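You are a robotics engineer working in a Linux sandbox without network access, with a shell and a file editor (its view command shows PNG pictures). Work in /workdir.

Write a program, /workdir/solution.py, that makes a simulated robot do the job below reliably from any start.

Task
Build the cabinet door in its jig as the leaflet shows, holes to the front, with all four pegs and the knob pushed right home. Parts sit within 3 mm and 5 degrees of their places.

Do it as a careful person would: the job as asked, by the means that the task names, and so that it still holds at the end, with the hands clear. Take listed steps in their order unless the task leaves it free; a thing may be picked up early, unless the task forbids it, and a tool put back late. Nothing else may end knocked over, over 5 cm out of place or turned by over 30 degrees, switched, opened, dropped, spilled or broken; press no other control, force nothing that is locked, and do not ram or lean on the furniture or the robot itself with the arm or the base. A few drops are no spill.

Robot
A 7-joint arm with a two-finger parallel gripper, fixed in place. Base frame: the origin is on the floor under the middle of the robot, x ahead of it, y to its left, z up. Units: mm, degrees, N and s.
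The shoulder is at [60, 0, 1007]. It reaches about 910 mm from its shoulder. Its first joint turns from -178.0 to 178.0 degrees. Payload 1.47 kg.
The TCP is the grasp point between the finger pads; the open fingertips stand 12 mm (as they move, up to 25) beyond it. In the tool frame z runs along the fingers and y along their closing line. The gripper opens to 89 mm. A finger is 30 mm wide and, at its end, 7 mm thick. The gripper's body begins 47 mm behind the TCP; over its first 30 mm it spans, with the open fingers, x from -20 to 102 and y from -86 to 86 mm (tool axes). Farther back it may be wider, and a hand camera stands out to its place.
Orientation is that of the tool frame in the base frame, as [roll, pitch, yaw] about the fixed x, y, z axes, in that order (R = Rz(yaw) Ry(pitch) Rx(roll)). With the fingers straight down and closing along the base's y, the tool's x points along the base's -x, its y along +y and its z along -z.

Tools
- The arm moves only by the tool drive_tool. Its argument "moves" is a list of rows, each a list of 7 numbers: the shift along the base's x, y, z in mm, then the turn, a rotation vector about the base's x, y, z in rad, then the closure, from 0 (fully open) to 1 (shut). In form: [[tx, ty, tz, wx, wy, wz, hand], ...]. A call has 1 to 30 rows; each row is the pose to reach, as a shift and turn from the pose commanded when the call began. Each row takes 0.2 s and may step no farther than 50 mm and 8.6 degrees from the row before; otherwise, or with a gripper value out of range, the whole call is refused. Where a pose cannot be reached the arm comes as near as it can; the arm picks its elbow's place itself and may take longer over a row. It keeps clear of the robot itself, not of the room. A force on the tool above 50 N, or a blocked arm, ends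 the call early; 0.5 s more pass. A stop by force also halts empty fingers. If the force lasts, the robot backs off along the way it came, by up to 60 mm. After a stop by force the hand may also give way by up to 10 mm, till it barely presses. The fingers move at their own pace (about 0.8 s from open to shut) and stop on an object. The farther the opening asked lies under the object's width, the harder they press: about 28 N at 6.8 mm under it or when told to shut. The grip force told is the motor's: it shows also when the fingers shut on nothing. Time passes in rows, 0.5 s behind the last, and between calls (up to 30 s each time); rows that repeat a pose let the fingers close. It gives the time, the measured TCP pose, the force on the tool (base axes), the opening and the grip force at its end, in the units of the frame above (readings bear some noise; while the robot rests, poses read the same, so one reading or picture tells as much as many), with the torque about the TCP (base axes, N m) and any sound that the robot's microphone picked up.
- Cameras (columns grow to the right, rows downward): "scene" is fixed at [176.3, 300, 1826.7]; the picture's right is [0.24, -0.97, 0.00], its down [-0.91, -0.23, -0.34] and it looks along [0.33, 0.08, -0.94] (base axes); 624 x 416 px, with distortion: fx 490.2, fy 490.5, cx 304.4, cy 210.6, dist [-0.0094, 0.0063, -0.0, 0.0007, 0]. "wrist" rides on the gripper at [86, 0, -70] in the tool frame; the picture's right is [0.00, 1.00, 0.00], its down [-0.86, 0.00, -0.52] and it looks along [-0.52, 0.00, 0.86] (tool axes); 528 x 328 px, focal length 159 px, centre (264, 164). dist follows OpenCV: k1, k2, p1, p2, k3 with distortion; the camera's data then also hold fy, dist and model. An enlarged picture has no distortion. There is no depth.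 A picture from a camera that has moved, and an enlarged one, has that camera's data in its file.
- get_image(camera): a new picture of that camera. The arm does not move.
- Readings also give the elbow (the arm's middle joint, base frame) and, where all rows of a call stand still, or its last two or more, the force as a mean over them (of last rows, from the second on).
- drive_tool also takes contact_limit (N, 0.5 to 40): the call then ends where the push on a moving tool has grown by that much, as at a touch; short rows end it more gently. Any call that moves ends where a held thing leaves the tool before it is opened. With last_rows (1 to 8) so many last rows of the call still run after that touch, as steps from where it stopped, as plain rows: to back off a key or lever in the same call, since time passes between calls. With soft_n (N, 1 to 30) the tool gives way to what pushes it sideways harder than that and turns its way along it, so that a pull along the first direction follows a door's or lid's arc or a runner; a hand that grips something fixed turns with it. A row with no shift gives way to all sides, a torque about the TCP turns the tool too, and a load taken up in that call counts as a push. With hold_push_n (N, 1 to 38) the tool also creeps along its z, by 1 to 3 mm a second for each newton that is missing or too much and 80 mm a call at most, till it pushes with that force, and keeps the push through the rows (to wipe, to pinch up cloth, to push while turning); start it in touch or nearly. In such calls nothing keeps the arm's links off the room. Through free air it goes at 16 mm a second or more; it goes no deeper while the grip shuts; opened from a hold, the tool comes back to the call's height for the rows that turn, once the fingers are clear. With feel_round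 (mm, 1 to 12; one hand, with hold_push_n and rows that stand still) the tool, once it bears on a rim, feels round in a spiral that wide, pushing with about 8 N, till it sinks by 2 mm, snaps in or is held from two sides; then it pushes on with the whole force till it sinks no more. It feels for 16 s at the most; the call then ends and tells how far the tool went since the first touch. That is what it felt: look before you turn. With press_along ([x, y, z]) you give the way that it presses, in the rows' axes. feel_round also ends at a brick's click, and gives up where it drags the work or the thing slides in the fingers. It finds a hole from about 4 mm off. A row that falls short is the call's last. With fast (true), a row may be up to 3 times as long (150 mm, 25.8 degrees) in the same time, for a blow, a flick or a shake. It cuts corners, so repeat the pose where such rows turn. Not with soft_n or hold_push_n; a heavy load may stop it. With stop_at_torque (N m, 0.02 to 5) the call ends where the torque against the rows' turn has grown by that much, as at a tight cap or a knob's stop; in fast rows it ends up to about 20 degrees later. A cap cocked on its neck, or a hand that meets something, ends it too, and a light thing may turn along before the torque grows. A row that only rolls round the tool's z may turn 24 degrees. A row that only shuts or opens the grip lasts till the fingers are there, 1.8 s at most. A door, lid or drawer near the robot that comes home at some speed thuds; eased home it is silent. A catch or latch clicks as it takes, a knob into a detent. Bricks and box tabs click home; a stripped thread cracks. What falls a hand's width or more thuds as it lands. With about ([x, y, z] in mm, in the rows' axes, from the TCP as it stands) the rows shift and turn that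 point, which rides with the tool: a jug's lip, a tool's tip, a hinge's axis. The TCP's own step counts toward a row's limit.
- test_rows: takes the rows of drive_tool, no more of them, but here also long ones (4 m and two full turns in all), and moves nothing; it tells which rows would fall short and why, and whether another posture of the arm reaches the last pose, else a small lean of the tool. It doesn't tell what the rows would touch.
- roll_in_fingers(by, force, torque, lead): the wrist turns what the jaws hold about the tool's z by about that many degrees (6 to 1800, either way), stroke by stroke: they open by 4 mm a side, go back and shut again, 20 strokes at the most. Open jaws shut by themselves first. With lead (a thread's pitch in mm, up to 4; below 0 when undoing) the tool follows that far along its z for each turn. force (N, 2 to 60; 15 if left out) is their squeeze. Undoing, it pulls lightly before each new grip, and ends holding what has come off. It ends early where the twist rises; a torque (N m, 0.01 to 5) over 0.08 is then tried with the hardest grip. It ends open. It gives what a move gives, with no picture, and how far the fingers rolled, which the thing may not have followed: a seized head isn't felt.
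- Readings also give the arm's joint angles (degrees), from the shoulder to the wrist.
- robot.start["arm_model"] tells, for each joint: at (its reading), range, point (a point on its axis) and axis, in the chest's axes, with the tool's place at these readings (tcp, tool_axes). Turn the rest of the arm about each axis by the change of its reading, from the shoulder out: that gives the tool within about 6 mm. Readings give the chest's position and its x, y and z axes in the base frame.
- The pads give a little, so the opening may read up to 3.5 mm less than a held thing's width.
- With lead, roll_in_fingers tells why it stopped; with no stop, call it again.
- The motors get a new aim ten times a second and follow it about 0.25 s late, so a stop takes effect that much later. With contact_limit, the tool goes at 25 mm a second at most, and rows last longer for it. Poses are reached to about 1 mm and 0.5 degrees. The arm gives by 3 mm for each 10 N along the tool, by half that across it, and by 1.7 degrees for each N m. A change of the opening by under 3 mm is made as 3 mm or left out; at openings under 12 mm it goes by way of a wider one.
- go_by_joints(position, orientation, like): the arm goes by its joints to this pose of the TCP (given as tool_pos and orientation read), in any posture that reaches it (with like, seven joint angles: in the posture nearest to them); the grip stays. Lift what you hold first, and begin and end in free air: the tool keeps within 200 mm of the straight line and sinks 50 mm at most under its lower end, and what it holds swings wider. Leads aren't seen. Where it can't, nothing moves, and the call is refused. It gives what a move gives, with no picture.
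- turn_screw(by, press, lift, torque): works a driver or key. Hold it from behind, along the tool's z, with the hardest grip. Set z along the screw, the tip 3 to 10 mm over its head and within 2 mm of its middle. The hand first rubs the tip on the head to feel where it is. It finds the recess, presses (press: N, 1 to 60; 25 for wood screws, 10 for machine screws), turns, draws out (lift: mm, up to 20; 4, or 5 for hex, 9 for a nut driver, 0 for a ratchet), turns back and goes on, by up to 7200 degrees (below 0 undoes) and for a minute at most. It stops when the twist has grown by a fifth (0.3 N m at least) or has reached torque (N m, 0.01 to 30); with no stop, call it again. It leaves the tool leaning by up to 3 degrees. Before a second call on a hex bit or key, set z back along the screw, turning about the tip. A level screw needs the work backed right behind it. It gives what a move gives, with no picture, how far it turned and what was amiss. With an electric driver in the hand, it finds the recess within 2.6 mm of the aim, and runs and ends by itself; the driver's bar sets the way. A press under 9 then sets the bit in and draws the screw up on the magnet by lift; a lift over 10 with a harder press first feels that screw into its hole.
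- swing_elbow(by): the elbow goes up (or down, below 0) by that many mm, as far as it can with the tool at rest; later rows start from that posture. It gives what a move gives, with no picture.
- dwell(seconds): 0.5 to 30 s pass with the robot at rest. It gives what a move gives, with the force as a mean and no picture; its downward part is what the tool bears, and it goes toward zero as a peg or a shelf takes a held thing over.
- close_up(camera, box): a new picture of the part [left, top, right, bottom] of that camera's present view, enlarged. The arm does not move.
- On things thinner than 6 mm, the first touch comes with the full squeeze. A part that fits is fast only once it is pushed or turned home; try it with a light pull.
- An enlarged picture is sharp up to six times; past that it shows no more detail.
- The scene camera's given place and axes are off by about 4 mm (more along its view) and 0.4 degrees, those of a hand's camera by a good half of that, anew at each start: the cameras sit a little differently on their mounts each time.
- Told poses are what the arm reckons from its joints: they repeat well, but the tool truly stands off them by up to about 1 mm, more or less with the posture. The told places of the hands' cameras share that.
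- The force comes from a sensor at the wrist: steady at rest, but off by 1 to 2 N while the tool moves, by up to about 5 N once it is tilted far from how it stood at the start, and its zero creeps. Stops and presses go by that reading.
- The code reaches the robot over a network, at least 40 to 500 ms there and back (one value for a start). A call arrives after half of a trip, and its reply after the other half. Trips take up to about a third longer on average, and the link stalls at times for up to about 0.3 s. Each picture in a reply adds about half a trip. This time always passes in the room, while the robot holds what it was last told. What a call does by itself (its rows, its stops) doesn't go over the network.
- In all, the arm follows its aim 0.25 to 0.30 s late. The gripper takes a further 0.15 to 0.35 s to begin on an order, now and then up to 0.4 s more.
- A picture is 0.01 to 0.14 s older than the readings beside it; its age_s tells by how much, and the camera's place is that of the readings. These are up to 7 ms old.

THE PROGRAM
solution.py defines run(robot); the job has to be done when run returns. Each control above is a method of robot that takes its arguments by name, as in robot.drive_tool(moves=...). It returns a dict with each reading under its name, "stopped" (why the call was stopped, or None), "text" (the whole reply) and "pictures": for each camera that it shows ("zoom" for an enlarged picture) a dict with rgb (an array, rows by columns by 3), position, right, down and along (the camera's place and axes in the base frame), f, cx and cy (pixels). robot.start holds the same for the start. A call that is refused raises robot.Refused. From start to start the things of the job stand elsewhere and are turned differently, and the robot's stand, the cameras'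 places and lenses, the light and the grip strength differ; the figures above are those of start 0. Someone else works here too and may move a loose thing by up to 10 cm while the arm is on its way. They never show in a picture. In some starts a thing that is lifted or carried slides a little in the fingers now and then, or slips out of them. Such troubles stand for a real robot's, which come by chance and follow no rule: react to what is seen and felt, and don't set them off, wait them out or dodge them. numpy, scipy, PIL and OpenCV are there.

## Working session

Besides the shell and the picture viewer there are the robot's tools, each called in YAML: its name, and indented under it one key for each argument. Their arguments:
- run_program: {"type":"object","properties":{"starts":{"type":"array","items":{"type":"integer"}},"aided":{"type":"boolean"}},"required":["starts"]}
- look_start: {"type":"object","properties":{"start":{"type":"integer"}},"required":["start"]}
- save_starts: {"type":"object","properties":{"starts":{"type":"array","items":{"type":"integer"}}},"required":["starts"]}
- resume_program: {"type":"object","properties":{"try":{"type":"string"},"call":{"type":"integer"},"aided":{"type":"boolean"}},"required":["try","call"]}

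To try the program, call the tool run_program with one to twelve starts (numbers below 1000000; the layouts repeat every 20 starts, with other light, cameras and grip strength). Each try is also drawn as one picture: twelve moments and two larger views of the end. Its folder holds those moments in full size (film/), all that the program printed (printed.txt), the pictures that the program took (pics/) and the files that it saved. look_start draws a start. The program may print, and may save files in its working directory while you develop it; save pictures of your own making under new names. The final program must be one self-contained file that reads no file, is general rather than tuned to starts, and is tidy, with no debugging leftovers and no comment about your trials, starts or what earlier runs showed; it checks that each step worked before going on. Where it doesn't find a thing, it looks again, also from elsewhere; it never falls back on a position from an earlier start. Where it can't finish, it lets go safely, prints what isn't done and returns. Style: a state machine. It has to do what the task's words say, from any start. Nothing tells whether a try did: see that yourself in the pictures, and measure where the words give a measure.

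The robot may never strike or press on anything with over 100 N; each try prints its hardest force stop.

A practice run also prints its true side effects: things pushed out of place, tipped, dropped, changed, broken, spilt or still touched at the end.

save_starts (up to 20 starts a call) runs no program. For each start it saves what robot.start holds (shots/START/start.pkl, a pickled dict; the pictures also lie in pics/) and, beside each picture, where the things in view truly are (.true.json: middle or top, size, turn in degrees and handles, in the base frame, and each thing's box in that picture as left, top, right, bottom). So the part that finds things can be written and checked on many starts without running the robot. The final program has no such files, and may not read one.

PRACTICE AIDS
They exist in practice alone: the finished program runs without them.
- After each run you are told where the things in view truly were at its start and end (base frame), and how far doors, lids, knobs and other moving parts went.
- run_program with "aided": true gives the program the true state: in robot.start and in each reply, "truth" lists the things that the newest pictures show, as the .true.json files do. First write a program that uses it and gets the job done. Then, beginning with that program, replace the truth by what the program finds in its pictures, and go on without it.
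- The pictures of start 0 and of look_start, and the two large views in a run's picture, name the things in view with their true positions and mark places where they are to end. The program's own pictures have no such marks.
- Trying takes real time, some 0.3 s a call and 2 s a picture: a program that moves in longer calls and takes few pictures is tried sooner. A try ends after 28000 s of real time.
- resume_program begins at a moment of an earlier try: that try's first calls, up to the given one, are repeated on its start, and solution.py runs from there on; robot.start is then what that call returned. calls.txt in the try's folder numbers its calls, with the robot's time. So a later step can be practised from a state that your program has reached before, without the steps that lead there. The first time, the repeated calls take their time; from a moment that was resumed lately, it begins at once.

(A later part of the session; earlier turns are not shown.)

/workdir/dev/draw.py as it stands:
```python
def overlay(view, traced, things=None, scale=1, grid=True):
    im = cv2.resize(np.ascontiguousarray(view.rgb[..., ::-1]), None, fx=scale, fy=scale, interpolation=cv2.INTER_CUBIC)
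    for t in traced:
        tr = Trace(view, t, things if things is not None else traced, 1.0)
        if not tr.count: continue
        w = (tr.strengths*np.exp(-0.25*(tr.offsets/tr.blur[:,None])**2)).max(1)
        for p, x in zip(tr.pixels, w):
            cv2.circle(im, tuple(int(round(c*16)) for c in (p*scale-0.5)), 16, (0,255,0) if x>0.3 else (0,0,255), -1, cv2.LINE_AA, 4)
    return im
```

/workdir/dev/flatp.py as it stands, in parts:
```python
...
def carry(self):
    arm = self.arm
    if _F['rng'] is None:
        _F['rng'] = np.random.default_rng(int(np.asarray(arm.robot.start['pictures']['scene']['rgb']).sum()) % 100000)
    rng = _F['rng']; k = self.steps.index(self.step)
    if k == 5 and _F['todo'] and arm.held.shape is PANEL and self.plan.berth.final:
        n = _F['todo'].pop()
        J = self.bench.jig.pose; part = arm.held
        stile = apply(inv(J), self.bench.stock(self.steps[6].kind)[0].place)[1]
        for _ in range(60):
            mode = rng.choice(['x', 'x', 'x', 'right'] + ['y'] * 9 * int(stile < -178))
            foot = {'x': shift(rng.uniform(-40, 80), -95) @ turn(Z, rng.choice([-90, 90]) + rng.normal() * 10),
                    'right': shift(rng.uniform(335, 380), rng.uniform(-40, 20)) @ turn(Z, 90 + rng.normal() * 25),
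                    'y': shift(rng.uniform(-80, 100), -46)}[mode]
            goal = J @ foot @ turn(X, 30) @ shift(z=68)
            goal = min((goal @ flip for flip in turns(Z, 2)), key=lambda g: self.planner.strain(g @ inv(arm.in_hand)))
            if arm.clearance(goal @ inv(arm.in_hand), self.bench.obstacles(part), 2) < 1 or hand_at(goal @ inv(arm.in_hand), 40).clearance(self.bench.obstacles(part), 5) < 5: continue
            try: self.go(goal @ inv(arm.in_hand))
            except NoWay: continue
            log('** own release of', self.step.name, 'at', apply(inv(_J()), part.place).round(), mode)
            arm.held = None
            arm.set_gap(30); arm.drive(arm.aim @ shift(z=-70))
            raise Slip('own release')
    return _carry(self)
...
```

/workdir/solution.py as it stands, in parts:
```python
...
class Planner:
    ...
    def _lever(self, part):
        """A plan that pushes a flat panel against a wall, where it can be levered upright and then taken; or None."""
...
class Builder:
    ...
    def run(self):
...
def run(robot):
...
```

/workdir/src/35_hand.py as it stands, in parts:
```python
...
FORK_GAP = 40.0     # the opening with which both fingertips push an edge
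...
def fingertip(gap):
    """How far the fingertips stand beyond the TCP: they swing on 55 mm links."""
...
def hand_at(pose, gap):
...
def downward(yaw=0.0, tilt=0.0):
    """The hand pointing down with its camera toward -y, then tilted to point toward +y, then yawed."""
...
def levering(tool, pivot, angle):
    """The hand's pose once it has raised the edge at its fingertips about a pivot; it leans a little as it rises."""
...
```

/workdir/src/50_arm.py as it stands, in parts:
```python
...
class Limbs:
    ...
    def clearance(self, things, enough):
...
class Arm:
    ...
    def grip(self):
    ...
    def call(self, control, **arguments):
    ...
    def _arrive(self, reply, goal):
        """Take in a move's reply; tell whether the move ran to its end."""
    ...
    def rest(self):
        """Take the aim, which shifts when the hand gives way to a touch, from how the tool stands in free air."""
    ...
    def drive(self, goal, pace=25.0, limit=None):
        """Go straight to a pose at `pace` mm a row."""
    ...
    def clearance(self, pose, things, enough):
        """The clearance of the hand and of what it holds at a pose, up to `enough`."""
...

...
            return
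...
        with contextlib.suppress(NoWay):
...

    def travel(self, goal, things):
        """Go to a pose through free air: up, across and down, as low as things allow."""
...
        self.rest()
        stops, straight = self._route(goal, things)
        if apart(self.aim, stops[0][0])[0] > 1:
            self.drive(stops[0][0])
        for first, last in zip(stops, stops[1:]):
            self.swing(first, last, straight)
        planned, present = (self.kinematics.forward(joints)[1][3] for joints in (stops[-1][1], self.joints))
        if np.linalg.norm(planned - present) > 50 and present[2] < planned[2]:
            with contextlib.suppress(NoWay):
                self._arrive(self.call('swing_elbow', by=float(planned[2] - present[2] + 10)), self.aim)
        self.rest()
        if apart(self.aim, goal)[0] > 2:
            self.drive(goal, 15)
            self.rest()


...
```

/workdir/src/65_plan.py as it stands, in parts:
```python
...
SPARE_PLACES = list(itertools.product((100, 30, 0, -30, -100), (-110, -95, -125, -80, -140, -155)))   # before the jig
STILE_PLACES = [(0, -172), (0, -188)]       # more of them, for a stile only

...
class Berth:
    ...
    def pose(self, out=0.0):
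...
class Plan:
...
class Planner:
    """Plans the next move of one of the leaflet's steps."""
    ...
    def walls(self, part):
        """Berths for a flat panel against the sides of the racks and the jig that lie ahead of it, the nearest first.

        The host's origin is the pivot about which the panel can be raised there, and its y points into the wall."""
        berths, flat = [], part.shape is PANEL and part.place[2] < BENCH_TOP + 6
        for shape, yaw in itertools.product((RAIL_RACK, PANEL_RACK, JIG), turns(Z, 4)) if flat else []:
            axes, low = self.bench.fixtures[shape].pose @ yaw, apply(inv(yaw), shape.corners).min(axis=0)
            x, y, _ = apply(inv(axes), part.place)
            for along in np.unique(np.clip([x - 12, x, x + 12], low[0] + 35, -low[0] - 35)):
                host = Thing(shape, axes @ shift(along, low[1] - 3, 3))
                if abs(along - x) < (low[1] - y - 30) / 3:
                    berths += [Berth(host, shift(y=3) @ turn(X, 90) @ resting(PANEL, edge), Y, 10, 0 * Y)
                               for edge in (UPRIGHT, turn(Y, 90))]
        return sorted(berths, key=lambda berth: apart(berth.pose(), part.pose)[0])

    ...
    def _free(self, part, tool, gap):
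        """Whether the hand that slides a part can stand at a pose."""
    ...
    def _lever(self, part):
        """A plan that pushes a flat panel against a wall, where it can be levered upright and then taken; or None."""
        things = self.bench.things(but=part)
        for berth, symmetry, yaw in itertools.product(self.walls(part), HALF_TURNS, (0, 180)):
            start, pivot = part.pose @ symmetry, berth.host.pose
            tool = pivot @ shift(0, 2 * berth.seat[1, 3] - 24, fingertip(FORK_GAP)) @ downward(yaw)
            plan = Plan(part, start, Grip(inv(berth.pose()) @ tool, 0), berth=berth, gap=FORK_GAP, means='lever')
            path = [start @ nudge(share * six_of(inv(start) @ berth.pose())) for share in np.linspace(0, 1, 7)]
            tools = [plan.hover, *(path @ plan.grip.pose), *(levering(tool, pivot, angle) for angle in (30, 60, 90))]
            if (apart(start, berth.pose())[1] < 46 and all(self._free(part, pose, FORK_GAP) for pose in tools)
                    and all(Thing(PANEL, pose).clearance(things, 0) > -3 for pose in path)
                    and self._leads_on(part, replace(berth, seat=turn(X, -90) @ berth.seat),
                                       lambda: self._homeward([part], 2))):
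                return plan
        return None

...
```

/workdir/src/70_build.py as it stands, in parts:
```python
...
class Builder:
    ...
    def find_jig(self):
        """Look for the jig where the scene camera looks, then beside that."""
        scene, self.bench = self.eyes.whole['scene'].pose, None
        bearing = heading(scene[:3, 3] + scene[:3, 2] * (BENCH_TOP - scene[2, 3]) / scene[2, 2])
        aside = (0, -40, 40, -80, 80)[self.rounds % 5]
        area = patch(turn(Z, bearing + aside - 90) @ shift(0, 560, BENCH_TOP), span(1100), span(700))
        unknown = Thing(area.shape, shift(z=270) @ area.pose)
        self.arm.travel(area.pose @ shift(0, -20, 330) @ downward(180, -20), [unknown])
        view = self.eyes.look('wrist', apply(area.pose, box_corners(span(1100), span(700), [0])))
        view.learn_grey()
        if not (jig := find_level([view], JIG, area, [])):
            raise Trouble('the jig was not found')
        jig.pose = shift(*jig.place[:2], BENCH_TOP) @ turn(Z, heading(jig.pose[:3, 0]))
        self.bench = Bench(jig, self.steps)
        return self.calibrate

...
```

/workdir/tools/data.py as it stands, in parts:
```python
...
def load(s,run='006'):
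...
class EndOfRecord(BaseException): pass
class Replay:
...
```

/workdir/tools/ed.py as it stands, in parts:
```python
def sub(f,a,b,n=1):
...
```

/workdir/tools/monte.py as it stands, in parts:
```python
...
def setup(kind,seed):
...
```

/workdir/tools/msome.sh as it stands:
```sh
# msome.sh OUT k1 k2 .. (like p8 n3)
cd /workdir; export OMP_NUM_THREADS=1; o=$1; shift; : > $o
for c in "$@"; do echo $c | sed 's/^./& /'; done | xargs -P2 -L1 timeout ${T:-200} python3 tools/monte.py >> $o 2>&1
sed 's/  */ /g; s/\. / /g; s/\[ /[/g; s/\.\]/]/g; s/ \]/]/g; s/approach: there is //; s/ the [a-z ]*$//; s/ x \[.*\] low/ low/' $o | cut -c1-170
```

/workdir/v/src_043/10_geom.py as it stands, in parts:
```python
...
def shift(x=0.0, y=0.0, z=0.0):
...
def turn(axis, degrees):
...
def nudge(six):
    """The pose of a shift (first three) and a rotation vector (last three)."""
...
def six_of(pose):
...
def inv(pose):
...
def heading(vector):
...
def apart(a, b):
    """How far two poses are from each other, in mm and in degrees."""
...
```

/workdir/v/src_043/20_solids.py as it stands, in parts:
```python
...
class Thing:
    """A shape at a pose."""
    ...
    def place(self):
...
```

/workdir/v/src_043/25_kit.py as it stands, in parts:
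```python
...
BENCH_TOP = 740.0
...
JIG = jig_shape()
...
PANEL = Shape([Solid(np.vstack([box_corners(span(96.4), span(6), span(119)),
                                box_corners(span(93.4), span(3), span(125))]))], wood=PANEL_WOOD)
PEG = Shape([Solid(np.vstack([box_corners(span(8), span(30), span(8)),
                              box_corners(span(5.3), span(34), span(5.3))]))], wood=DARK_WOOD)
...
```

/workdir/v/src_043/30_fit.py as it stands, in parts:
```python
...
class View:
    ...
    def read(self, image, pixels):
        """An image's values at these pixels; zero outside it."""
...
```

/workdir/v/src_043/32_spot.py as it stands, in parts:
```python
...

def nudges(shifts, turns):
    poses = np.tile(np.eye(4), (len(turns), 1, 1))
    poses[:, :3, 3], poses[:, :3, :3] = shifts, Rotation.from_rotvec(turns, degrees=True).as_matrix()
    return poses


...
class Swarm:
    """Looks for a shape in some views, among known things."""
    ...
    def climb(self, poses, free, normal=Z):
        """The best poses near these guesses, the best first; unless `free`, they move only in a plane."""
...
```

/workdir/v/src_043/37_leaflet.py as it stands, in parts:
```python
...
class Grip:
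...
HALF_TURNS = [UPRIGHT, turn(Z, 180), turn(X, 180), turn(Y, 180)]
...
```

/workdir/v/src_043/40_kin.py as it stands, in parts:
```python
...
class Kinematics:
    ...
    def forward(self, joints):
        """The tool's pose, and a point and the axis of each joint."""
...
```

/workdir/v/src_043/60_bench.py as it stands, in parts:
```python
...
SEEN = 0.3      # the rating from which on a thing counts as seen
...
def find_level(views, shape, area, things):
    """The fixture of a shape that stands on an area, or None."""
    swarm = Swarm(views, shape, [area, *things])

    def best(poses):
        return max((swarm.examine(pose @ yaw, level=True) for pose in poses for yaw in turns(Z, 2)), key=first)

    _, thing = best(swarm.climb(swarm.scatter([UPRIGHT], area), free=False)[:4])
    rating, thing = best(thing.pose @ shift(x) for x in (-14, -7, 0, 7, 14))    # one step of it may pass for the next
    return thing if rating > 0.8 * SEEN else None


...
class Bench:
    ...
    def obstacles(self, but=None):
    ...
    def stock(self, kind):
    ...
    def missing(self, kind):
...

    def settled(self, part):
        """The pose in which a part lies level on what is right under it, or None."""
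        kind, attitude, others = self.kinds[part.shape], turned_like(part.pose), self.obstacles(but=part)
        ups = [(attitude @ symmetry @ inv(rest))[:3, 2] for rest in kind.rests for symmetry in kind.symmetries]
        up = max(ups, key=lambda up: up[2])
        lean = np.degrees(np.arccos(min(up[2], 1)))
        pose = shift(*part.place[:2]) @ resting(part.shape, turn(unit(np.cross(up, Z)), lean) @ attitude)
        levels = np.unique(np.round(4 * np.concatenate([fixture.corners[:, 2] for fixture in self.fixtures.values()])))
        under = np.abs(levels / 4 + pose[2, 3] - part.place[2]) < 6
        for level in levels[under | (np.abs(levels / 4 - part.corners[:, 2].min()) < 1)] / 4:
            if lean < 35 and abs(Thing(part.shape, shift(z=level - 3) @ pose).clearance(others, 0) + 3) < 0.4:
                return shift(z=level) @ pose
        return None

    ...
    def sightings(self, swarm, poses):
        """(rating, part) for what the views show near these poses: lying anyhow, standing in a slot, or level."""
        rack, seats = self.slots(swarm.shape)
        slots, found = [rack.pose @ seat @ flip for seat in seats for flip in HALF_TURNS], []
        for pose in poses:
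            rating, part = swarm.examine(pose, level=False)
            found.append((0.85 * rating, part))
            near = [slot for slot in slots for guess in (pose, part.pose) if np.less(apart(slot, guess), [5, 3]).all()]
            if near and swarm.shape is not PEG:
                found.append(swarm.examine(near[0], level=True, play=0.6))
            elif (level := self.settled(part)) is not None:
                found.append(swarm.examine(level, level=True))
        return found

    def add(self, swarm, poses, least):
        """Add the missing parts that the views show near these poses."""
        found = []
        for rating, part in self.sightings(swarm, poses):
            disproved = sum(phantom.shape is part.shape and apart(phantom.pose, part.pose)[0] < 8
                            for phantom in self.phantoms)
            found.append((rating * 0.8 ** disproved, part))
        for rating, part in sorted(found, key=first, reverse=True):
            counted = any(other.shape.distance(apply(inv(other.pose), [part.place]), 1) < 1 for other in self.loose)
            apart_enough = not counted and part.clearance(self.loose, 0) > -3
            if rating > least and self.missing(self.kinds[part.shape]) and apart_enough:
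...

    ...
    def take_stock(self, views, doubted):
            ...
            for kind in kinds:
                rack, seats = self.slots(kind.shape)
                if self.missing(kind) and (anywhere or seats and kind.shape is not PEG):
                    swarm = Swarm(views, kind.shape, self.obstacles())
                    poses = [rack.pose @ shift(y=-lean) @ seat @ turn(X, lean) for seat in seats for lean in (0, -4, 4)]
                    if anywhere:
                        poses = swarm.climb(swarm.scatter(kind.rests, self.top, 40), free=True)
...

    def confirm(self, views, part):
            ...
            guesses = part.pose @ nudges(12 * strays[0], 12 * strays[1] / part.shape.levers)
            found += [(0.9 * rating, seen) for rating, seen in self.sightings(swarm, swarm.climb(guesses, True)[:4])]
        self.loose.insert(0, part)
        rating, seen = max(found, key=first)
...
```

```bash
cd /workdir && grep -n "untangle" src/*.py | head; cat > /tmp/e.py <<'E'
exec(open('/workdir/tools/ed.py').read())
if 'untangle' not in open('/workdir/src/50_arm.py').read():
    sub('src/50_arm.py','''    def travel(self, goal, things):
        """Go to a pose through free air: up, across and down, as low as things allow."""
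        self.rest()
''','''    def _untangle(self):
        """If the shoulder has drifted till it stands turned round, turn it back, with the hand high over all things."""
        bearing = heading(self.pose[:3, 3])
        if self.held or abs(self.joints[0] - bearing) + abs(self.joints[2]) < 225:
            return
        posture = [float(bearing), 0, 0, 88, 0, 92, 0]
        high = self.kinematics.forward(posture)[0]
        with contextlib.suppress(NoWay):
            self.drive(shift(z=(high - self.aim)[2, 3]) @ self.aim @ turn(Z, -self.joints[6] / 10), limit=12)
        if (high - self.pose)[2, 3] < 70:
            angles = Rotation.from_matrix(high[:3, :3]).as_euler('xyz', degrees=True).tolist()
            reply = self.call('go_by_joints', position=high[:3, 3].tolist(), orientation=angles, like=posture)
            self._arrive(reply, high)

    def travel(self, goal, things):
        """Go to a pose through free air: up, across and down, as low as things allow."""
        self._untangle()
        self.rest()
''')
E
python3 /tmp/e.py
cat > tools/lev.py <<'E'
# lev.py L,x,y,yaw .. : why levers are refused for a flat panel
import sys
A=sys.argv[1:]; sys.argv=sys.argv[:1]
exec(open('/workdir/tools/monte.py').read())
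for a in A:
    b,st,part,J,s=setup('f',int(a)); P=Planner(b.arm,b.bench,st); p=inv(J)@part.pose
    print('case',a,'L%d'%s,p[:3,3].round(),'long axis %.0f'%heading(p[:3,2]),'stile',six_of(inv(J)@b.bench.stock(b.steps[6].kind)[0].pose).round()[[0,1,5]])
    things=b.bench.things(but=part)
    for berth,symmetry,yaw in itertools.product(P.walls(part),HALF_TURNS,(0,180)):
        start,pivot=part.pose@symmetry,berth.host.pose
        if apart(start,berth.pose())[1]>=46 or berth.host.shape is JIG: continue
        tool=pivot@shift(0,2*berth.seat[1,3]-24,fingertip(FORK_GAP))@downward(yaw)
        plan=Plan(part,start,Grip(inv(berth.pose())@tool,0),berth=berth,gap=FORK_GAP,means='lever')
        path=[start@nudge(share*six_of(inv(start)@berth.pose())) for share in np.linspace(0,1,7)]
        tools=[plan.hover,*(path@plan.grip.pose),*(levering(tool,pivot,angle) for angle in (30,60,90))]
        print('  ',(inv(J)@berth.pose())[:2,3].round(),yaw,'hand',[round(hand_at(t,FORK_GAP).clearance(b.bench.obstacles(part),9)) for t in tools],'strain %.0f'%max(map(P.strain,tools)),'panel',[round(Thing(PANEL,q).clearance(things,0)) for q in path])
E
python3 tools/fcases.py; export OMP_NUM_THREADS=1; python3 - <<'E'
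import pickle
for k,c in enumerate(pickle.load(open('/workdir/data/fcases.pkl','rb'))):
    if k>42: print(k,c)
__name__='x'
exec(open('/workdir/tools/data.py').read())
K=Kinematics(pickle.load(open('/workdir/shots/0/start.pkl','rb')))
a=K.forward([40,0,0,88,0,92,0])[0]; b=K.forward([40,0,0,88,0,92,10])[0]; print(a.round(2),six_of(inv(a)@b).round())
E
python3 tools/lev.py 43 44 46 47
```

```text
51
43 (1, 5, [70.0, -99.0, 4.0, 71.0, 66.0, 66.0], [11.0, -171.0, 23.0, -0.0, 0.0, -1.0], '044_start361')
44 (8, 5, [30.0, -92.0, 4.0, 70.0, 68.0, 69.0], [-20.0, -162.0, 23.0, 0.0, 0.0, 3.0], '044_start368')
45 (12, 5, [37.0, -112.0, 3.0, 90.0, -1.0, -1.0], [2.0, -183.0, 23.0, 0.0, 0.0, -3.0], '044_start372')
46 (12, 5, [68.0, -111.0, 3.0, 90.0, 2.0, 1.0], [2.0, -183.0, 23.0, 0.0, 0.0, -3.0], '044_start372')
47 (13, 5, [2.0, -109.0, 3.0, 90.0, -0.0, -1.0], [-9.0, -184.0, 23.0, -0.0, -0.0, -5.0], '044_start373')
48 (17, 5, [132.0, -96.0, 15.0, 63.0, 58.0, 70.0], [11.0, -148.0, 23.0, 0.0, 0.0, -7.0], '044_start377')
49 (17, 5, [96.0, -106.0, 23.0, 55.0, 75.0, 46.0], [11.0, -148.0, 23.0, 0.0, 0.0, -7.0], '044_start377')
50 (17, 5, [73.0, -96.0, 3.0, 72.0, 65.0, 65.0], [11.0, -148.0, 23.0, 0.0, 0.0, -7.0], '044_start377')
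[[   0.77    0.64    0.    418.46]
 [   0.64   -0.77    0.    300.81]
 [   0.      0.     -1.   1142.61]
 [   0.      0.      0.      1.  ]] [-0.  0. -0. -0. -0. 10.]
case 43 L1 [ 70. -99.   4.] long axis -4 stile [  11. -171.   -1.]
   [-142.  -99.] 0 hand [9, 4, 4, 4, 4, 3, 3, 3, 9, 9, 9] strain 0 panel [0, 0, 0, 0, 0, 0, 0]
   [-142.  -99.] 180 hand [9, 4, 4, 4, 4, 3, 3, 3, 9, 9, 9] strain 0 panel [0, 0, 0, 0, 0, 0, 0]
   [-142. -111.] 0 hand [9, 4, 4, 4, 4, 3, 3, 3, 9, 9, 9] strain 0 panel [0, 0, 0, 0, 0, 0, 0]
   [-142. -111.] 180 hand [9, 4, 4, 4, 4, 3, 3, 3, 9, 9, 9] strain 0 panel [0, 0, 0, 0, 0, 0, 0]
   [-142.  -87.] 0 hand [9, 4, 4, 4, 4, 3, 3, 3, 9, 7, 8] strain 0 panel [0, 0, 0, 0, 0, 0, -1]
   [-142.  -87.] 180 hand [9, 4, 4, 4, 4, 3, 3, 3, 9, 7, 8] strain 0 panel [0, 0, 0, 0, 0, 0, -1]
case 44 L8 [ 30. -92.   4.] long axis -1 stile [ -20. -162.    3.]
   [-142.  -92.] 0 hand [9, 4, 4, 4, 4, 3, 3, 3, 9, 9, 9] strain 0 panel [0, 0, 0, 0, 0, 0, 0]
   [-142.  -92.] 180 hand [9, 4, 4, 4, 4, 3, 3, 3, 9, 9, 9] strain 0 panel [0, 0, 0, 0, 0, 0, 0]
   [-142. -104.] 0 hand [9, 4, 4, 4, 4, 3, 3, 3, 9, 9, 9] strain 0 panel [0, 0, 0, 0, 0, 0, 0]
   [-142. -104.] 180 hand [9, 4, 4, 4, 4, 3, 3, 3, 9, 9, 9] strain 0 panel [0, 0, 0, 0, 0, 0, 0]
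   [-142.  -80.] 0 hand [9, 4, 4, 4, 4, 3, 3, 1, 7, 1, 5] strain 0 panel [0, 0, -1, -3, -5, -6, -6]
   [-142.  -80.] 180 hand [9, 4, 4, 4, 4, 3, 3, 1, 7, 1, 5] strain 0 panel [0, 0, -1, -3, -5, -6, -6]
case 46 L12 [  68. -111.    3.] long axis -88 stile [   2. -183.   -3.]
   [-157. -111.] 0 hand [9, 2, 2, 2, 3, 3, 3, 3, 9, 9, 9] strain 0 panel [0, -2, -3, -3, -3, -4, -4]
   [-157. -111.] 180 hand [9, 2, 2, 2, 3, 3, 3, 3, 9, 9, 9] strain 0 panel [0, -2, -3, -3, -3, -4, -4]
   [-157.  -99.] 0 hand [9, 2, 2, 2, 3, 3, 3, 3, 9, 9, 9] strain 0 panel [0, 0, 0, 0, 0, -2, -4]
   [-157.  -99.] 180 hand [9, 2, 2, 2, 3, 3, 3, 3, 9, 9, 9] strain 0 panel [0, 0, 0, 0, 0, -2, -4]
   [-157. -123.] 0 hand [9, 2, 2, 2, 3, 3, 3, 3, 9, 9, 9] strain 0 panel [0, -3, -3, -3, -2, -3, -3]
   [-157. -123.] 180 hand [9, 2, 2, 2, 3, 3, 3, 3, 9, 9, 9] strain 0 panel [0, -3, -3, -3, -2, -3, -3]
case 47 L13 [   2. -109.    3.] long axis -91 stile [  -9. -184.   -5.]
   [-157. -109.] 0 hand [9, 2, 2, 2, 3, 3, 3, 3, 9, 9, 9] strain 0 panel [0, -2, -3, -3, -3, -4, -3]
   [-157. -109.] 180 hand [9, 2, 2, 2, 3, 3, 3, 3, 9, 9, 9] strain 0 panel [0, -2, -3, -3, -3, -4, -3]
   [-157. -121.] 0 hand [9, 2, 2, 2, 3, 3, 3, 3, 9, 9, 9] strain 0 panel [0, -3, -3, -3, -3, -3, -3]
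   [-157. -121.] 180 hand [9, 2, 2, 2, 3, 3, 3, 3, 9, 9, 9] strain 0 panel [0, -3, -3, -3, -3, -3, -3]
   [-157.  -97.] 0 hand [9, 2, 2, 2, 3, 3, 3, 3, 9, 9, 9] strain 0 panel [0, 0, 0, -1, -2, -4, -4]
   [-157.  -97.] 180 hand [9, 2, 2, 2, 3, 3, 3, 3, 9, 9, 9] strain 0 panel [0, 0, 0, -1, -2, -4, -4]
```

```bash
cd /workdir && time T=280 sh tools/msome.sh /tmp/m.txt f43 f44; sed -n '/own release/,/no way/p' runs/044_start368/log.txt | grep -v "^   #" | cut -c1-200
```

```text
f 44 L8 4s OK right panel [30 -92 4] low-92 DRAG-PUSH [-142 -92]L|DRAG-LEVER [-142 -92]L|PAN 
f 43 L1 4s OK right panel [70 -99 4] low-99 DRAG-PUSH [-142 -99]L|DRAG-LEVER [-142 -99]L|PAN 
** own release of right panel at [  -6. -102.   60.] x
      TRUE door panel [  -2.9 -106.1   52. ] y-103 t55
      TRUE door panel [ 29.6 -92.1   5. ] y-91 t1
== trace_slip right panel cpu 52 
== look_around right panel cpu 52 
      TRUE door panel [ 29.6 -92.1   3. ] y-91 t0
  M024 stock 7 mounts [array([-2.6, -1.2,  0.5, -0.3, -0.1, -0.3]), array([ 1.9,  2.8,  0.7,  0.6, -0.1, -0.3])] 
  found KNOB 0.37 [ 373. -140.   32.  -89.   -1.    1.] err [ 0.8  1.5 -0. ]
  found PANEL 0.50 [ 30. -92.   4.  70.  68.  69.] err [0.3 0.6 0.7]
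== approach right panel cpu 68 
!! TROUBLE there is no way to grip the right panel
real	0m4.922s
user	0m9.641s
sys	0m0.074s
```

```bash
cd /workdir && cat tools/smoke.py tools/replay.py tools/data.py | cut -c1-200; python3 tools/fixt.py 044_start368 044_start361 044_start372
```

```text
# run the built solution.py against the first calls of a recorded run
import os,sys,tempfile
exec(open('/workdir/tools/data.py').read())
r=Replay(sys.argv[1] if len(sys.argv)>1 else sorted(glob.glob('/workdir/runs/*/rec1.pkl'))[-1].split('/')[-2]); r.calls=r.calls[:70]
os.chdir(tempfile.mkdtemp()); g={}; exec(compile(open('/workdir/solution.py').read(),'solution.py','exec'),g)
try: g['run'](r)
except (EndOfRecord,AssertionError) as e: print('smoke ok up to call',r.k,repr(e))
exec(open('/workdir/tools/data.py').read())
NAMES={id(v):k for k,v in list(globals().items()) if isinstance(v,Shape)}
def upto(run,n):
    """replay with the run's own source"""
    src=open(f'/workdir/runs/{run}/solution.py').read().split('# ======================= dev tracing')[0]
    g={'__name__':'__main__'}; exec(compile(src,'old','exec'),g); return g
import pickle, glob, sys, time
sys.path.insert(0,'/workdir/tools')
from mont import mont
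for f in sorted(glob.glob('/workdir/src/*.py'))+['/workdir/dev/draw.py']:
    exec(compile(open(f).read(),f,'exec'))
np.set_printoptions(precision=2,suppress=True,linewidth=160)
def load(s,run='006'):
    return pickle.load(open(f'/workdir/runs/{run}_start{s}/log.pkl','rb'))
STARTS=[1,6,7,8,10,12,14,17]
import json
def pics(run):
    out=[]
    for f in sorted(glob.glob(f'/workdir/runs/{run}/pics/*_zoom.json')):
        j=json.load(open(f)); j['rgb']=cv2.imread(f[:-4]+'png')[...,::-1]; out.append(j)
    return out
def record(run):
    out=[]
    for name in sorted(glob.glob(f'/workdir/runs/{run}/rec*.pkl')):
        f=open(name,'rb')
        try:
            while True: out.append(pickle.load(f))
        except EOFError: pass
    return out
class EndOfRecord(BaseException): pass
class Replay:
    class Refused(Exception): pass
    def __init__(self,run):
        r=record(run); self.start=r[0]; self.calls=r[1:]; self.k=0
    def __getattr__(self,name):
        def f(**a):
            if self.k>=len(self.calls): raise EndOfRecord()
            c,_,reply=self.calls[self.k]; self.k+=1
            assert c==name,(self.k,c,name)
            return reply
        return f
class Tour(Replay):
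    def __init__(self,f):
        r=pickle.load(open(f,'rb')); self.start=r[0]; self.calls=r[1:]; self.k=0
time.sleep=lambda s:None
044_start368 ok
044_start361 ok
044_start372 ok
```

```bash
cd /workdir && cat > tools/replay.py <<'E'
# upto(run, n): replay a run's record with the run's own source up to call n; returns (globals, builder)
exec(open('/workdir/tools/data.py').read())
def upto(run,n):
    src=open(f'/workdir/runs/{run}/solution.py').read()
    import os,tempfile; os.chdir(tempfile.mkdtemp())
    g={'__name__':'__main__'}; exec(compile(src,'old','exec'),g)
    r=Replay(run); r.calls=r.calls[:n]; b=g['Builder'](r)
    plan=g['Planner'].plan
    def stop(self):
        if r.k>=n: raise EndOfRecord()
        return plan(self)
    g['Planner'].plan=stop
    try: b.run()
    except EndOfRecord: pass
    g['Planner'].plan=plan
    return g,b
E
sed -n '/own release/,/no way/p' runs/044_start368/log.txt | grep "^   #" | tail -1 | cut -c1-30; cat > /tmp/r.py <<'E'
exec(open('/workdir/tools/replay.py').read())
g,b=upto('044_start368',int(sys.argv[1])); globals().update(g)
P=b.planner; part=b.bench.stock(b.step.kind)[0]; J=b.bench.jig.pose
print([six_of(inv(J)@t.pose).round(1) for t in [*b.bench.fixtures.values(),part]],b.arm.held)
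exec('if 1:\n'+open('/workdir/tools/lev.py').read().split("[[0,1,5]])\n")[1])
t=time.time(); print(P._lever(part) is not None,time.time()-t)
E
n=$(sed -n '/own release/,/no way/p' runs/044_start368/log.txt | grep "^   #" | tail -1 | sed 's/ *#//; s/ .*//'); OMP_NUM_THREADS=1 python3 /tmp/r.py $((n+4))
```

```text
   #190 t326 drive n19 [241.1 
carry: own release
[array([0., 0., 0., 0., 0., 0.]), array([-245.5,  -60.1,    0.8,   -0.1,    0.7,    0.1]), array([260.3, -10.3,   0.1,  -0.4,  -0.3,  -0.1]), array([ 290.2, -140.1,   -0.5,    0.3,    0.2,    0. ]), array([ 29.9, -91.5,   3.7,  69.6,  68.2,  68.6])] None
   [-143.  -92.] 0 hand [9, 4, 4, 3, 3, 2, 2, 1, 9, 9, 9] strain 0 panel [0, 0, 0, 0, 0, 0, 0]
   [-143.  -92.] 180 hand [9, 4, 4, 3, 3, 2, 2, 1, 9, 9, 9] strain 0 panel [0, 0, 0, 0, 0, 0, 0]
   [-143. -104.] 0 hand [9, 4, 4, 3, 3, 2, 2, 1, 9, 9, 9] strain 0 panel [0, 0, 0, 0, 0, 0, 0]
   [-143. -104.] 180 hand [9, 4, 4, 3, 3, 2, 2, 1, 9, 9, 9] strain 0 panel [0, 0, 0, 0, 0, 0, 0]
   [-143.  -80.] 0 hand [9, 4, 4, 3, 3, 2, 2, 0, 6, 0, 4] strain 0 panel [0, 0, -1, -3, -5, -6, -6]
   [-143.  -80.] 180 hand [9, 4, 4, 3, 3, 2, 2, 0, 6, 0, 4] strain 0 panel [0, 0, -1, -3, -5, -6, -6]
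False 0.16017365455627441
```

```bash
cd /workdir && cat > /tmp/e.py <<'E'
exec(open('/workdir/tools/ed.py').read())
sub('src/32_spot.py','''def nudges(shifts, turns):''','''def on_bench(pose):
    """The level pose on the bench's top that is nearest to a pose."""
    return shift(*pose[:2, 3], BENCH_TOP) @ turn(Z, heading(pose[:3, 0]))


def nudges(shifts, turns):''')
sub('src/60_bench.py','''    return thing if rating > 0.8 * SEEN else None''','''    return Thing(shape, on_bench(thing.pose)) if rating > 0.8 * SEEN else None''')
sub('src/70_build.py','''        jig.pose = shift(*jig.place[:2], BENCH_TOP) @ turn(Z, heading(jig.pose[:3, 0]))
''','')
sub('src/65_plan.py','''            start, pivot = part.pose @ symmetry, berth.host.pose
''','''            start, pivot = shift(z=3) @ on_bench(part.pose @ symmetry @ inv(berth.seat)) @ berth.seat, berth.host.pose
''')
sub('src/65_plan.py','''            if (apart(start, berth.pose())[1] < 46 and all(self._free(part, pose, FORK_GAP) for pose in tools)
''','''            if (apart(part.pose @ symmetry, berth.pose())[1] < 46
                    and all(self._free(part, pose, FORK_GAP) for pose in tools)
''')
sub('src/65_plan.py','''np.clip([x - 12, x, x + 12], low[0] + 35, -low[0] - 35)''','''np.clip(x + np.arange(-12, 13, 6), low[0] + 35, -low[0] - 35)''')
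sub('src/65_plan.py','[(0, -172), (0, -188)]','[(0, -175), (0, -191)]')
E
python3 /tmp/e.py; sed -n '/M026/,/own release/p' runs/044_start377/log.txt | sed 's/  */ /g; s/\[ /[/g; s/ \]/]/g' | grep -v "PEG\|KNOB" | cut -c1-150 | head -24; python3 tools/mont.py /tmp/o.jpg 2 1 runs/044_start377/m027.jpg runs/044_start377/m028.jpg runs/044_start377/m030.jpg runs/044_start377/m031.jpg; grep -h "confirm.*PANEL" runs/03[3-9]*/log.txt runs/04*/log.txt | grep -c ERR;  grep -h "confirm.*PANEL" runs/03[3-9]*/log.txt runs/04*/log.txt | wc -l
```

```text
 M026 sight 0.54 PANEL at [260.8 -46. 103.9] d [0.4 -0.5 -0.1] [0.1 -0.2 -0.1] ERR [0.9 -0. 3.9] host [0.2 -0.9 -0.1 -0.5 0. -0.] proud 35.0
 #231 t579 drive n1 [0.1 0.6 0.] r0 {'contact_limit': 6.0} -> [259.9 -45.3 165.7] F [-1 0 0] gap 5.9 
 TRUE door panel [259.2 -45.3 100.] y-0 t90
 #232 t582 drive n13 [0. 0. -19.1] r0 {'contact_limit': 5.0} -> [259.9 -45.5 147.] F [0 0 -1] gap 5.9 
 TRUE door panel [259.2 -45.3 81.] y-0 t90
 #233 t586 drive n13 [0. -0. -19.1] r0 {'contact_limit': 5.0} -> [259.6 -44.9 134.4] F [0 -1 0] gap 5.9 stopped in row 13: touch 
 TRUE door panel [259.2 -45.3 69.] y-0 t90
== release right panel cpu 173 
 #234 t587 drive n1 [0. 0. 0.] r0 -> [259.6 -45. 134.4] F [-1 0 0] gap 22.1 
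 TRUE door panel [259.2 -49.5 68.] y-0 t94
 #235 t589 drive n5 [0.2 -0. 60.] r0 -> [259.9 -45.1 193.9] F [-1 0 0] gap 22.1 
== approach right panel cpu 173 
 #236 t607 drive n2 [-10.1 -0.8 -10.1] r8 -> [250.2 -46. 184.4] F [0 0 0] gap 22.1 
 #237 t608 drive n2 [-0.2 0.1 -25.3] r0 -> [249.6 -45.9 159.2] F [0 -1 0] gap 22.1 
 M027 confirm True 14/ 13 0/ 0/ 14 32/ 15/ 16 PANEL at [236.6 -55.4 99.4] d [-23.6 -9.6 30.5] [-3.4 -4.7 -0.1] ERR [-22.6 -5.9 31.4]
 #239 t619 drive n2 [-0. 0. 50.] r0 -> [250. -46.2 209.] F [0 0 0] gap 22.1 
 #240 t620 drive n1 [-30.8 -4.2 4.] r6 -> [218.2 -50.5 212.5] F [0 0 0] gap 22.1 
 #241 t622 drive n2 [0.1 0.1 -24.9] r0 -> [219.2 -50.8 188.5] F [0 0 0] gap 22.1 
 M028 confirm False 14/ 0/ 0 0/ 20/ 10 0/ PANEL at [236.6 -55.4 99.4] d [0. 0. 0.] [0. 0. 0.] ERR [-22.6 -5.9 31.4]
== look_around right panel cpu 199 
 #243 t625 drive n3 [-9.8 -28.3 50.] r0 -> [209. -78.5 238.7] F [0 -1 0] gap 22.1 
 #244 t629 drive n14 [-520.5 -16.7 66.9] r13 -> [-311.5 -95.4 304.3] F [0 0 0] gap 22.1 
 #245 t630 drive n2 [-7. 13.3 -24.9] r0 -> [-317.9 -81.8 280.] F [0 -1 0] gap 22.1 
 #246 t632 drive n1 [0. 0. 0.] r0 -> [-317.8 -81.8 280.1] F [0 0 0] gap 88.8 
13
182
```

View /tmp/o.jpg

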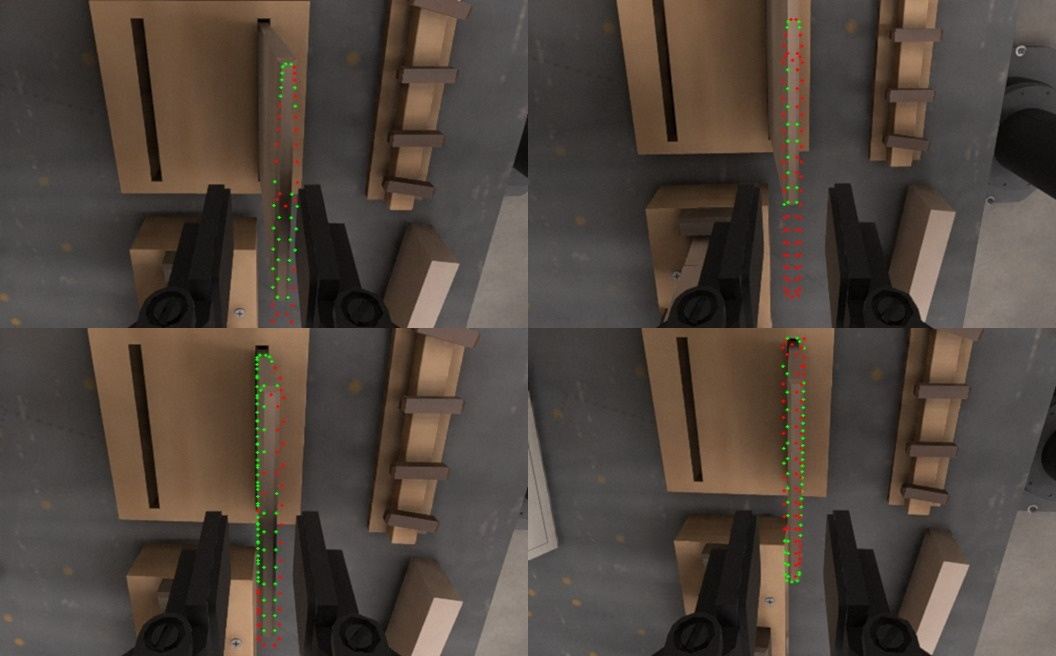

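```bash
cd /workdir && grep "confirm.*PANEL" runs/03[3-9]*/log.txt runs/04*/log.txt | grep ERR | sed 's/runs.//; s/.log.txt//; s/  */ /g; s/\[ /[/g; s/ \]/]/g; s/ d \[.*ERR/ ERR/' | cut -c1-160; grep -h "confirm.*PANEL" runs/03[3-8]*/log.txt | grep -v ERR | sed 's/PANEL.*//; s/.*True//' | head -60 | tr '\n' '|'; sed -n '/^def doubt/,/^def measure/p' src/30_fit.py | head -20
```

```text
037_start310: M024 confirm True 47/ 0 0/ 0 43/ 0/ 0 0/ PANEL at [142.4 -35.1 57.3] ERR [2.7 0.4 0.3]
038_start312: M022 confirm True 52/ 42 24/ 29/ 25 0/ 9 0/ 19 PANEL at [260.1 24.3 71.5] ERR [-0.6 -0.1 3.5]
039_start318: M026 confirm False 7/ 6 25/ 6/ 0/ 16/ PANEL at [255.7 13.3 89.3] ERR [19.9 38.4 60.3]
039_start319: M031 confirm True 0/ 60/ 0/ 0/ 32/ 0 PANEL at [-42.3 -55.9 42.9] ERR [6.5 1.7 6.9]
039_start319: M033 confirm False 0/ 31/ 20/ 0/ 0/ PANEL at [-6.5 -100.5 37.1] ERR [41.5 -42.2 1.1]
039_start325: M044 confirm True 41/ 14 0/ 36/ 0/ 0/ 0 PANEL at [259.4 -46.3 65.5] ERR [0.4 -0.5 -3.5]
043_start350: M032 confirm False 0/ 0/ 0/ 0 0/ 0/ PANEL at [340.6 146.7 21.2] ERR [31.4 30.3 18.2]
043_start352: M022 confirm True 52/ 44 28/ 29 23/ 26 28/ 28 30/ PANEL at [259. 25.6 70.7] ERR [0.2 -0.8 2.7]
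044_start372: M026 confirm False 0/ 0 11/ 10 13/ 8 15/ 0/ 9 PANEL at [-202.1 -103.6 48.3] ERR [-48.2 0.2 45.3]
044_start377: M027 confirm True 14/ 13 0/ 0/ 14 32/ 15/ 16 PANEL at [236.6 -55.4 99.4] ERR [-22.6 -5.9 31.4]
044_start377: M028 confirm False 14/ 0/ 0 0/ 20/ 10 0/ PANEL at [236.6 -55.4 99.4] ERR [-22.6 -5.9 31.4]
044_start377: M030 confirm True 33/ 0 30/ 38/ 0/ 11 0/ 0 PANEL at [261.4 -50.7 97.7] ERR [2.2 -1.2 29.7]
044_start377: M031 confirm True 23/ 28/ 31 26/ 26 0/ 0/ PANEL at [275.8 -51.3 88.4] ERR [16.6 -1.8 20.4]
 53/ 55 | 58/ 53 32/ 0/ 60/ 53 41/ 38 | 71/ 69 | 61/ 58 | 64/ 65 | 59/ 55 24/ 16 0/ 30 38/ 57/ 55 | 51/ 53 22/ 18 22/ 0/ 20 0/ 17 | 52/ 54 18/ 51/ 54 27/ 36 31/ 40 | 52/ 57 | 59/ 52 0/ 12 0/ 0/ 0 0/ 57 | 58/ 57 | 57/ 54 36/ 24 24/ 0/ 18 0/ | 47/ 50 0/ 44/ 35/ 24 37/ | 54/ 51 26/ 35/ 28/ 0/ | 51/ 50 0/ 28 50/ 50 39/ 36/ | 49/ 45 0/ 0/ 24/ 30/ 26 | 58/ 49 34/ 34 0/ 51/ 49 30/ 24 | 48/ 46 32/ 0/ 0 0/ 21 31/ | 59/ 62 | 65/ 65 | 60/ 60 | 58/ 58 | 53/ 52 24/ 19/ 19 35/ 25/ 18 | 54/ 54 22/ 0/ 54/ 54 30/ 17 | 62/ 62 | 44/ 45 23/ 17 17/ 18 0/ 0/ 23 | 65/ 64 | 61/ 62 | 58/ 60 | 56/ 56 | 59/ 59 | 60/ 61 | 49/ 49 22/ 21 22/ 0 19/ 23 21/ | 47/ 36 29/ 0/ 26 0/ 0/ 30 | 58/ 57 | 50/ 37/ 11 0/ 0 28/ 30/ 0 | 56/ 60 | 54/ 53 32/ 34/ 0 55/ 53 0/ 20 | 56/ 58 | 61/ 57 | 54/ 54 31/ 0/ 0/ 29 37/ 54 | 47/ 47 28/ 36/ 0/ 22 0/ | 48/ 49 24/ 23/ 29/ 17 19/ 18 | 49/ 51 0/ 21/ 24 19/ 0 0/ 32 | 59/ 56 | 61/ 55 0/ 0/ 8 31/ 14 0/ | 59/ 58 | 68/ 68 | 54/ 41 0/ 0/ 0/ 41 0/ | 56/ 55 | 56/ 56 | 54/ 53 0/ 55/ 53 0/ 30 0/ | 56/ 56 | 58/ 57 | 56/ 60 | 61/ 55 | 50/ 56 | 58/ 59 | 51/ 53 26/ 21/ 37/ 34 51/ 53 | 52/ 50 0/ 52/ 50 24/ 44 31/ 16 |def doubt(mm, degrees, pivot=np.eye(4)):
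    """The doubt about a pose: standard deviations along and about the axes of a pivot on it."""
    axes, lever = pivot[:3, :3], np.cross(pivot[:3, 3], pivot[:3, :3].T).T
    return np.block([[axes * mm, np.radians(lever * degrees)], [0 * axes, axes * degrees]])


class Mount:
    """What is learnt about a camera: how it sits off its told pose, and the tints that it gives to the bench."""

    def __init__(self, sees_arm):
        self.pose, self.grey, self.sees_arm = np.eye(4), np.zeros(3), sees_arm


class View:
    """A picture with its camera, and the hand as it stood then."""

    def __init__(self, picture, mount, hand=None):
        self.rgb = np.asarray(picture['rgb'])
        self.image = 100 * np.log(cv2.GaussianBlur(self.rgb.astype(np.float32), (0, 0), 0.7) + 25)
        self.told = frame(picture['right'], picture['down'], picture['along'], picture['position'])
```

```bash
cd /workdir && cat > /tmp/e.py <<'E'
exec(open('/workdir/tools/ed.py').read())
sub('src/60_bench.py','''    def settled(self, part):''','''    def slotted(self, shape):
        """The poses in which a part may stand in its slots: upright, or leaning as far as they let it."""
        rack, seats = self.slots(shape)
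        leans = () if shape is PEG else (0, -3.5, 3.5)
        return [rack.pose @ shift(y=-lean) @ seat @ turn(X, lean) for seat in seats for lean in leans]

    def slotted_near(self, shape, pose, mm, degrees):
        slots = [slot @ flip for slot in self.slotted(shape) for flip in HALF_TURNS]
        return [slot for slot in slots if np.less(apart(slot, pose), [mm, degrees]).all()]

    def settled(self, part):''')
sub('src/60_bench.py','''        rack, seats = self.slots(swarm.shape)
        slots, found = [rack.pose @ seat @ flip for seat in seats for flip in HALF_TURNS], []
''','''        found = []
''')
sub('src/60_bench.py','''            near = [slot for slot in slots for guess in (pose, part.pose) if np.less(apart(slot, guess), [5, 3]).all()]
            if near and swarm.shape is not PEG:
''','''            if near := [slot for guess in (pose, part.pose) for slot in self.slotted_near(part.shape, guess, 5, 3)]:
''')
sub('src/60_bench.py','''                rack, seats = self.slots(kind.shape)
                if self.missing(kind) and (anywhere or seats and kind.shape is not PEG):
                    swarm = Swarm(views, kind.shape, self.obstacles())
                    poses = [rack.pose @ shift(y=-lean) @ seat @ turn(X, lean) for seat in seats for lean in (0, -4, 4)]
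''','''                poses = self.slotted(kind.shape)
                if self.missing(kind) and (anywhere or poses):
                    swarm = Swarm(views, kind.shape, self.obstacles())
''')
sub('src/60_bench.py','''            found += [(0.9 * rating, seen) for rating, seen in self.sightings(swarm, swarm.climb(guesses, True)[:4])]
''','''            guesses = swarm.climb(guesses, True)[:4] + self.slotted_near(part.shape, part.pose, 12, 9)
            found += [(0.9 * rating, seen) for rating, seen in self.sightings(swarm, guesses)]
''')
E
python3 /tmp/e.py; awk 'length>120' src/*.py; ./mk.sh dev && OMP_NUM_THREADS=1 timeout 250 python3 tools/smoke.py 028_start148 | tail -5;  T=300 sh tools/msome.sh /tmp/m.txt f46 f47; ./mk.sh dev dev/flatp.py
```

```text
smoke ok up to call 70 EndOfRecord()
f 46 L12 22s OK right panel [68 -111 3] low-105 DRAG-PUSH [-157 -105]S|DRAG-LEVER [-157 -105]S|PAN 
f 47 L13 33s OK right panel [2 -109 3] low-121 DRAG-PUSH [-157 -121]S|DRAG-LEVER [-157 -121]S|PAN 
```

```bash
cd /workdir && T=280 sh tools/msome.sh /tmp/m.txt f50 f9 f13 f43; grep "^f 9" /tmp/m.txt | sed 's/.*LOO//'
```

```text
f 9 L5 5s FAIL right panel [-67 -97 32] low-112 PAN P|LOO|LOO|LOO|LOO|LOO|LOO|LOO|LOO|LOO|LOO|LOO|LOO|LOO|LOO|LOO|LOO|LOO|LOO OOR [-11.91 75.12 16.33 32.21 24.95 118.62 4
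f 13 L12 20s FAIL right panel [235 76 23] low0 DRAG [-0 -40]|LOO|LOO|LOO|LOO|LOO|LOO|LOO no way to grip
f 43 L1 5s OK right panel [70 -99 4] low-99 DRAG-PUSH [-142 -99]L|DRAG-LEVER [-142 -99]L|PAN 
f 50 L17 94s OK right panel [73 -96 3] low-191 KNO P|DRAG-PUSH [-143 -96]L|DRAG-LEVER [-143 -96]L|PAN 
 OOR [-11.91  75.12  16.33  32.21  24.95 118.62  47.19]
```

```bash
cd /workdir && sed -i 's/clearance(things, 0) > -3 for pose in path/clearance(things, 0) > -2.5 for pose in path/' src/65_plan.py && sed -i 's/arm.set_gap(30); arm.drive(arm.aim @ shift(z=-70))/arm.set_gap(30); arm.drive(arm.aim @ shift(z=-50))/' dev/flatp.py && ./mk.sh dev dev/flatp.py && grep -n "go_by_joints" dev/trace.py | head -3
```

```text
(no output)
```

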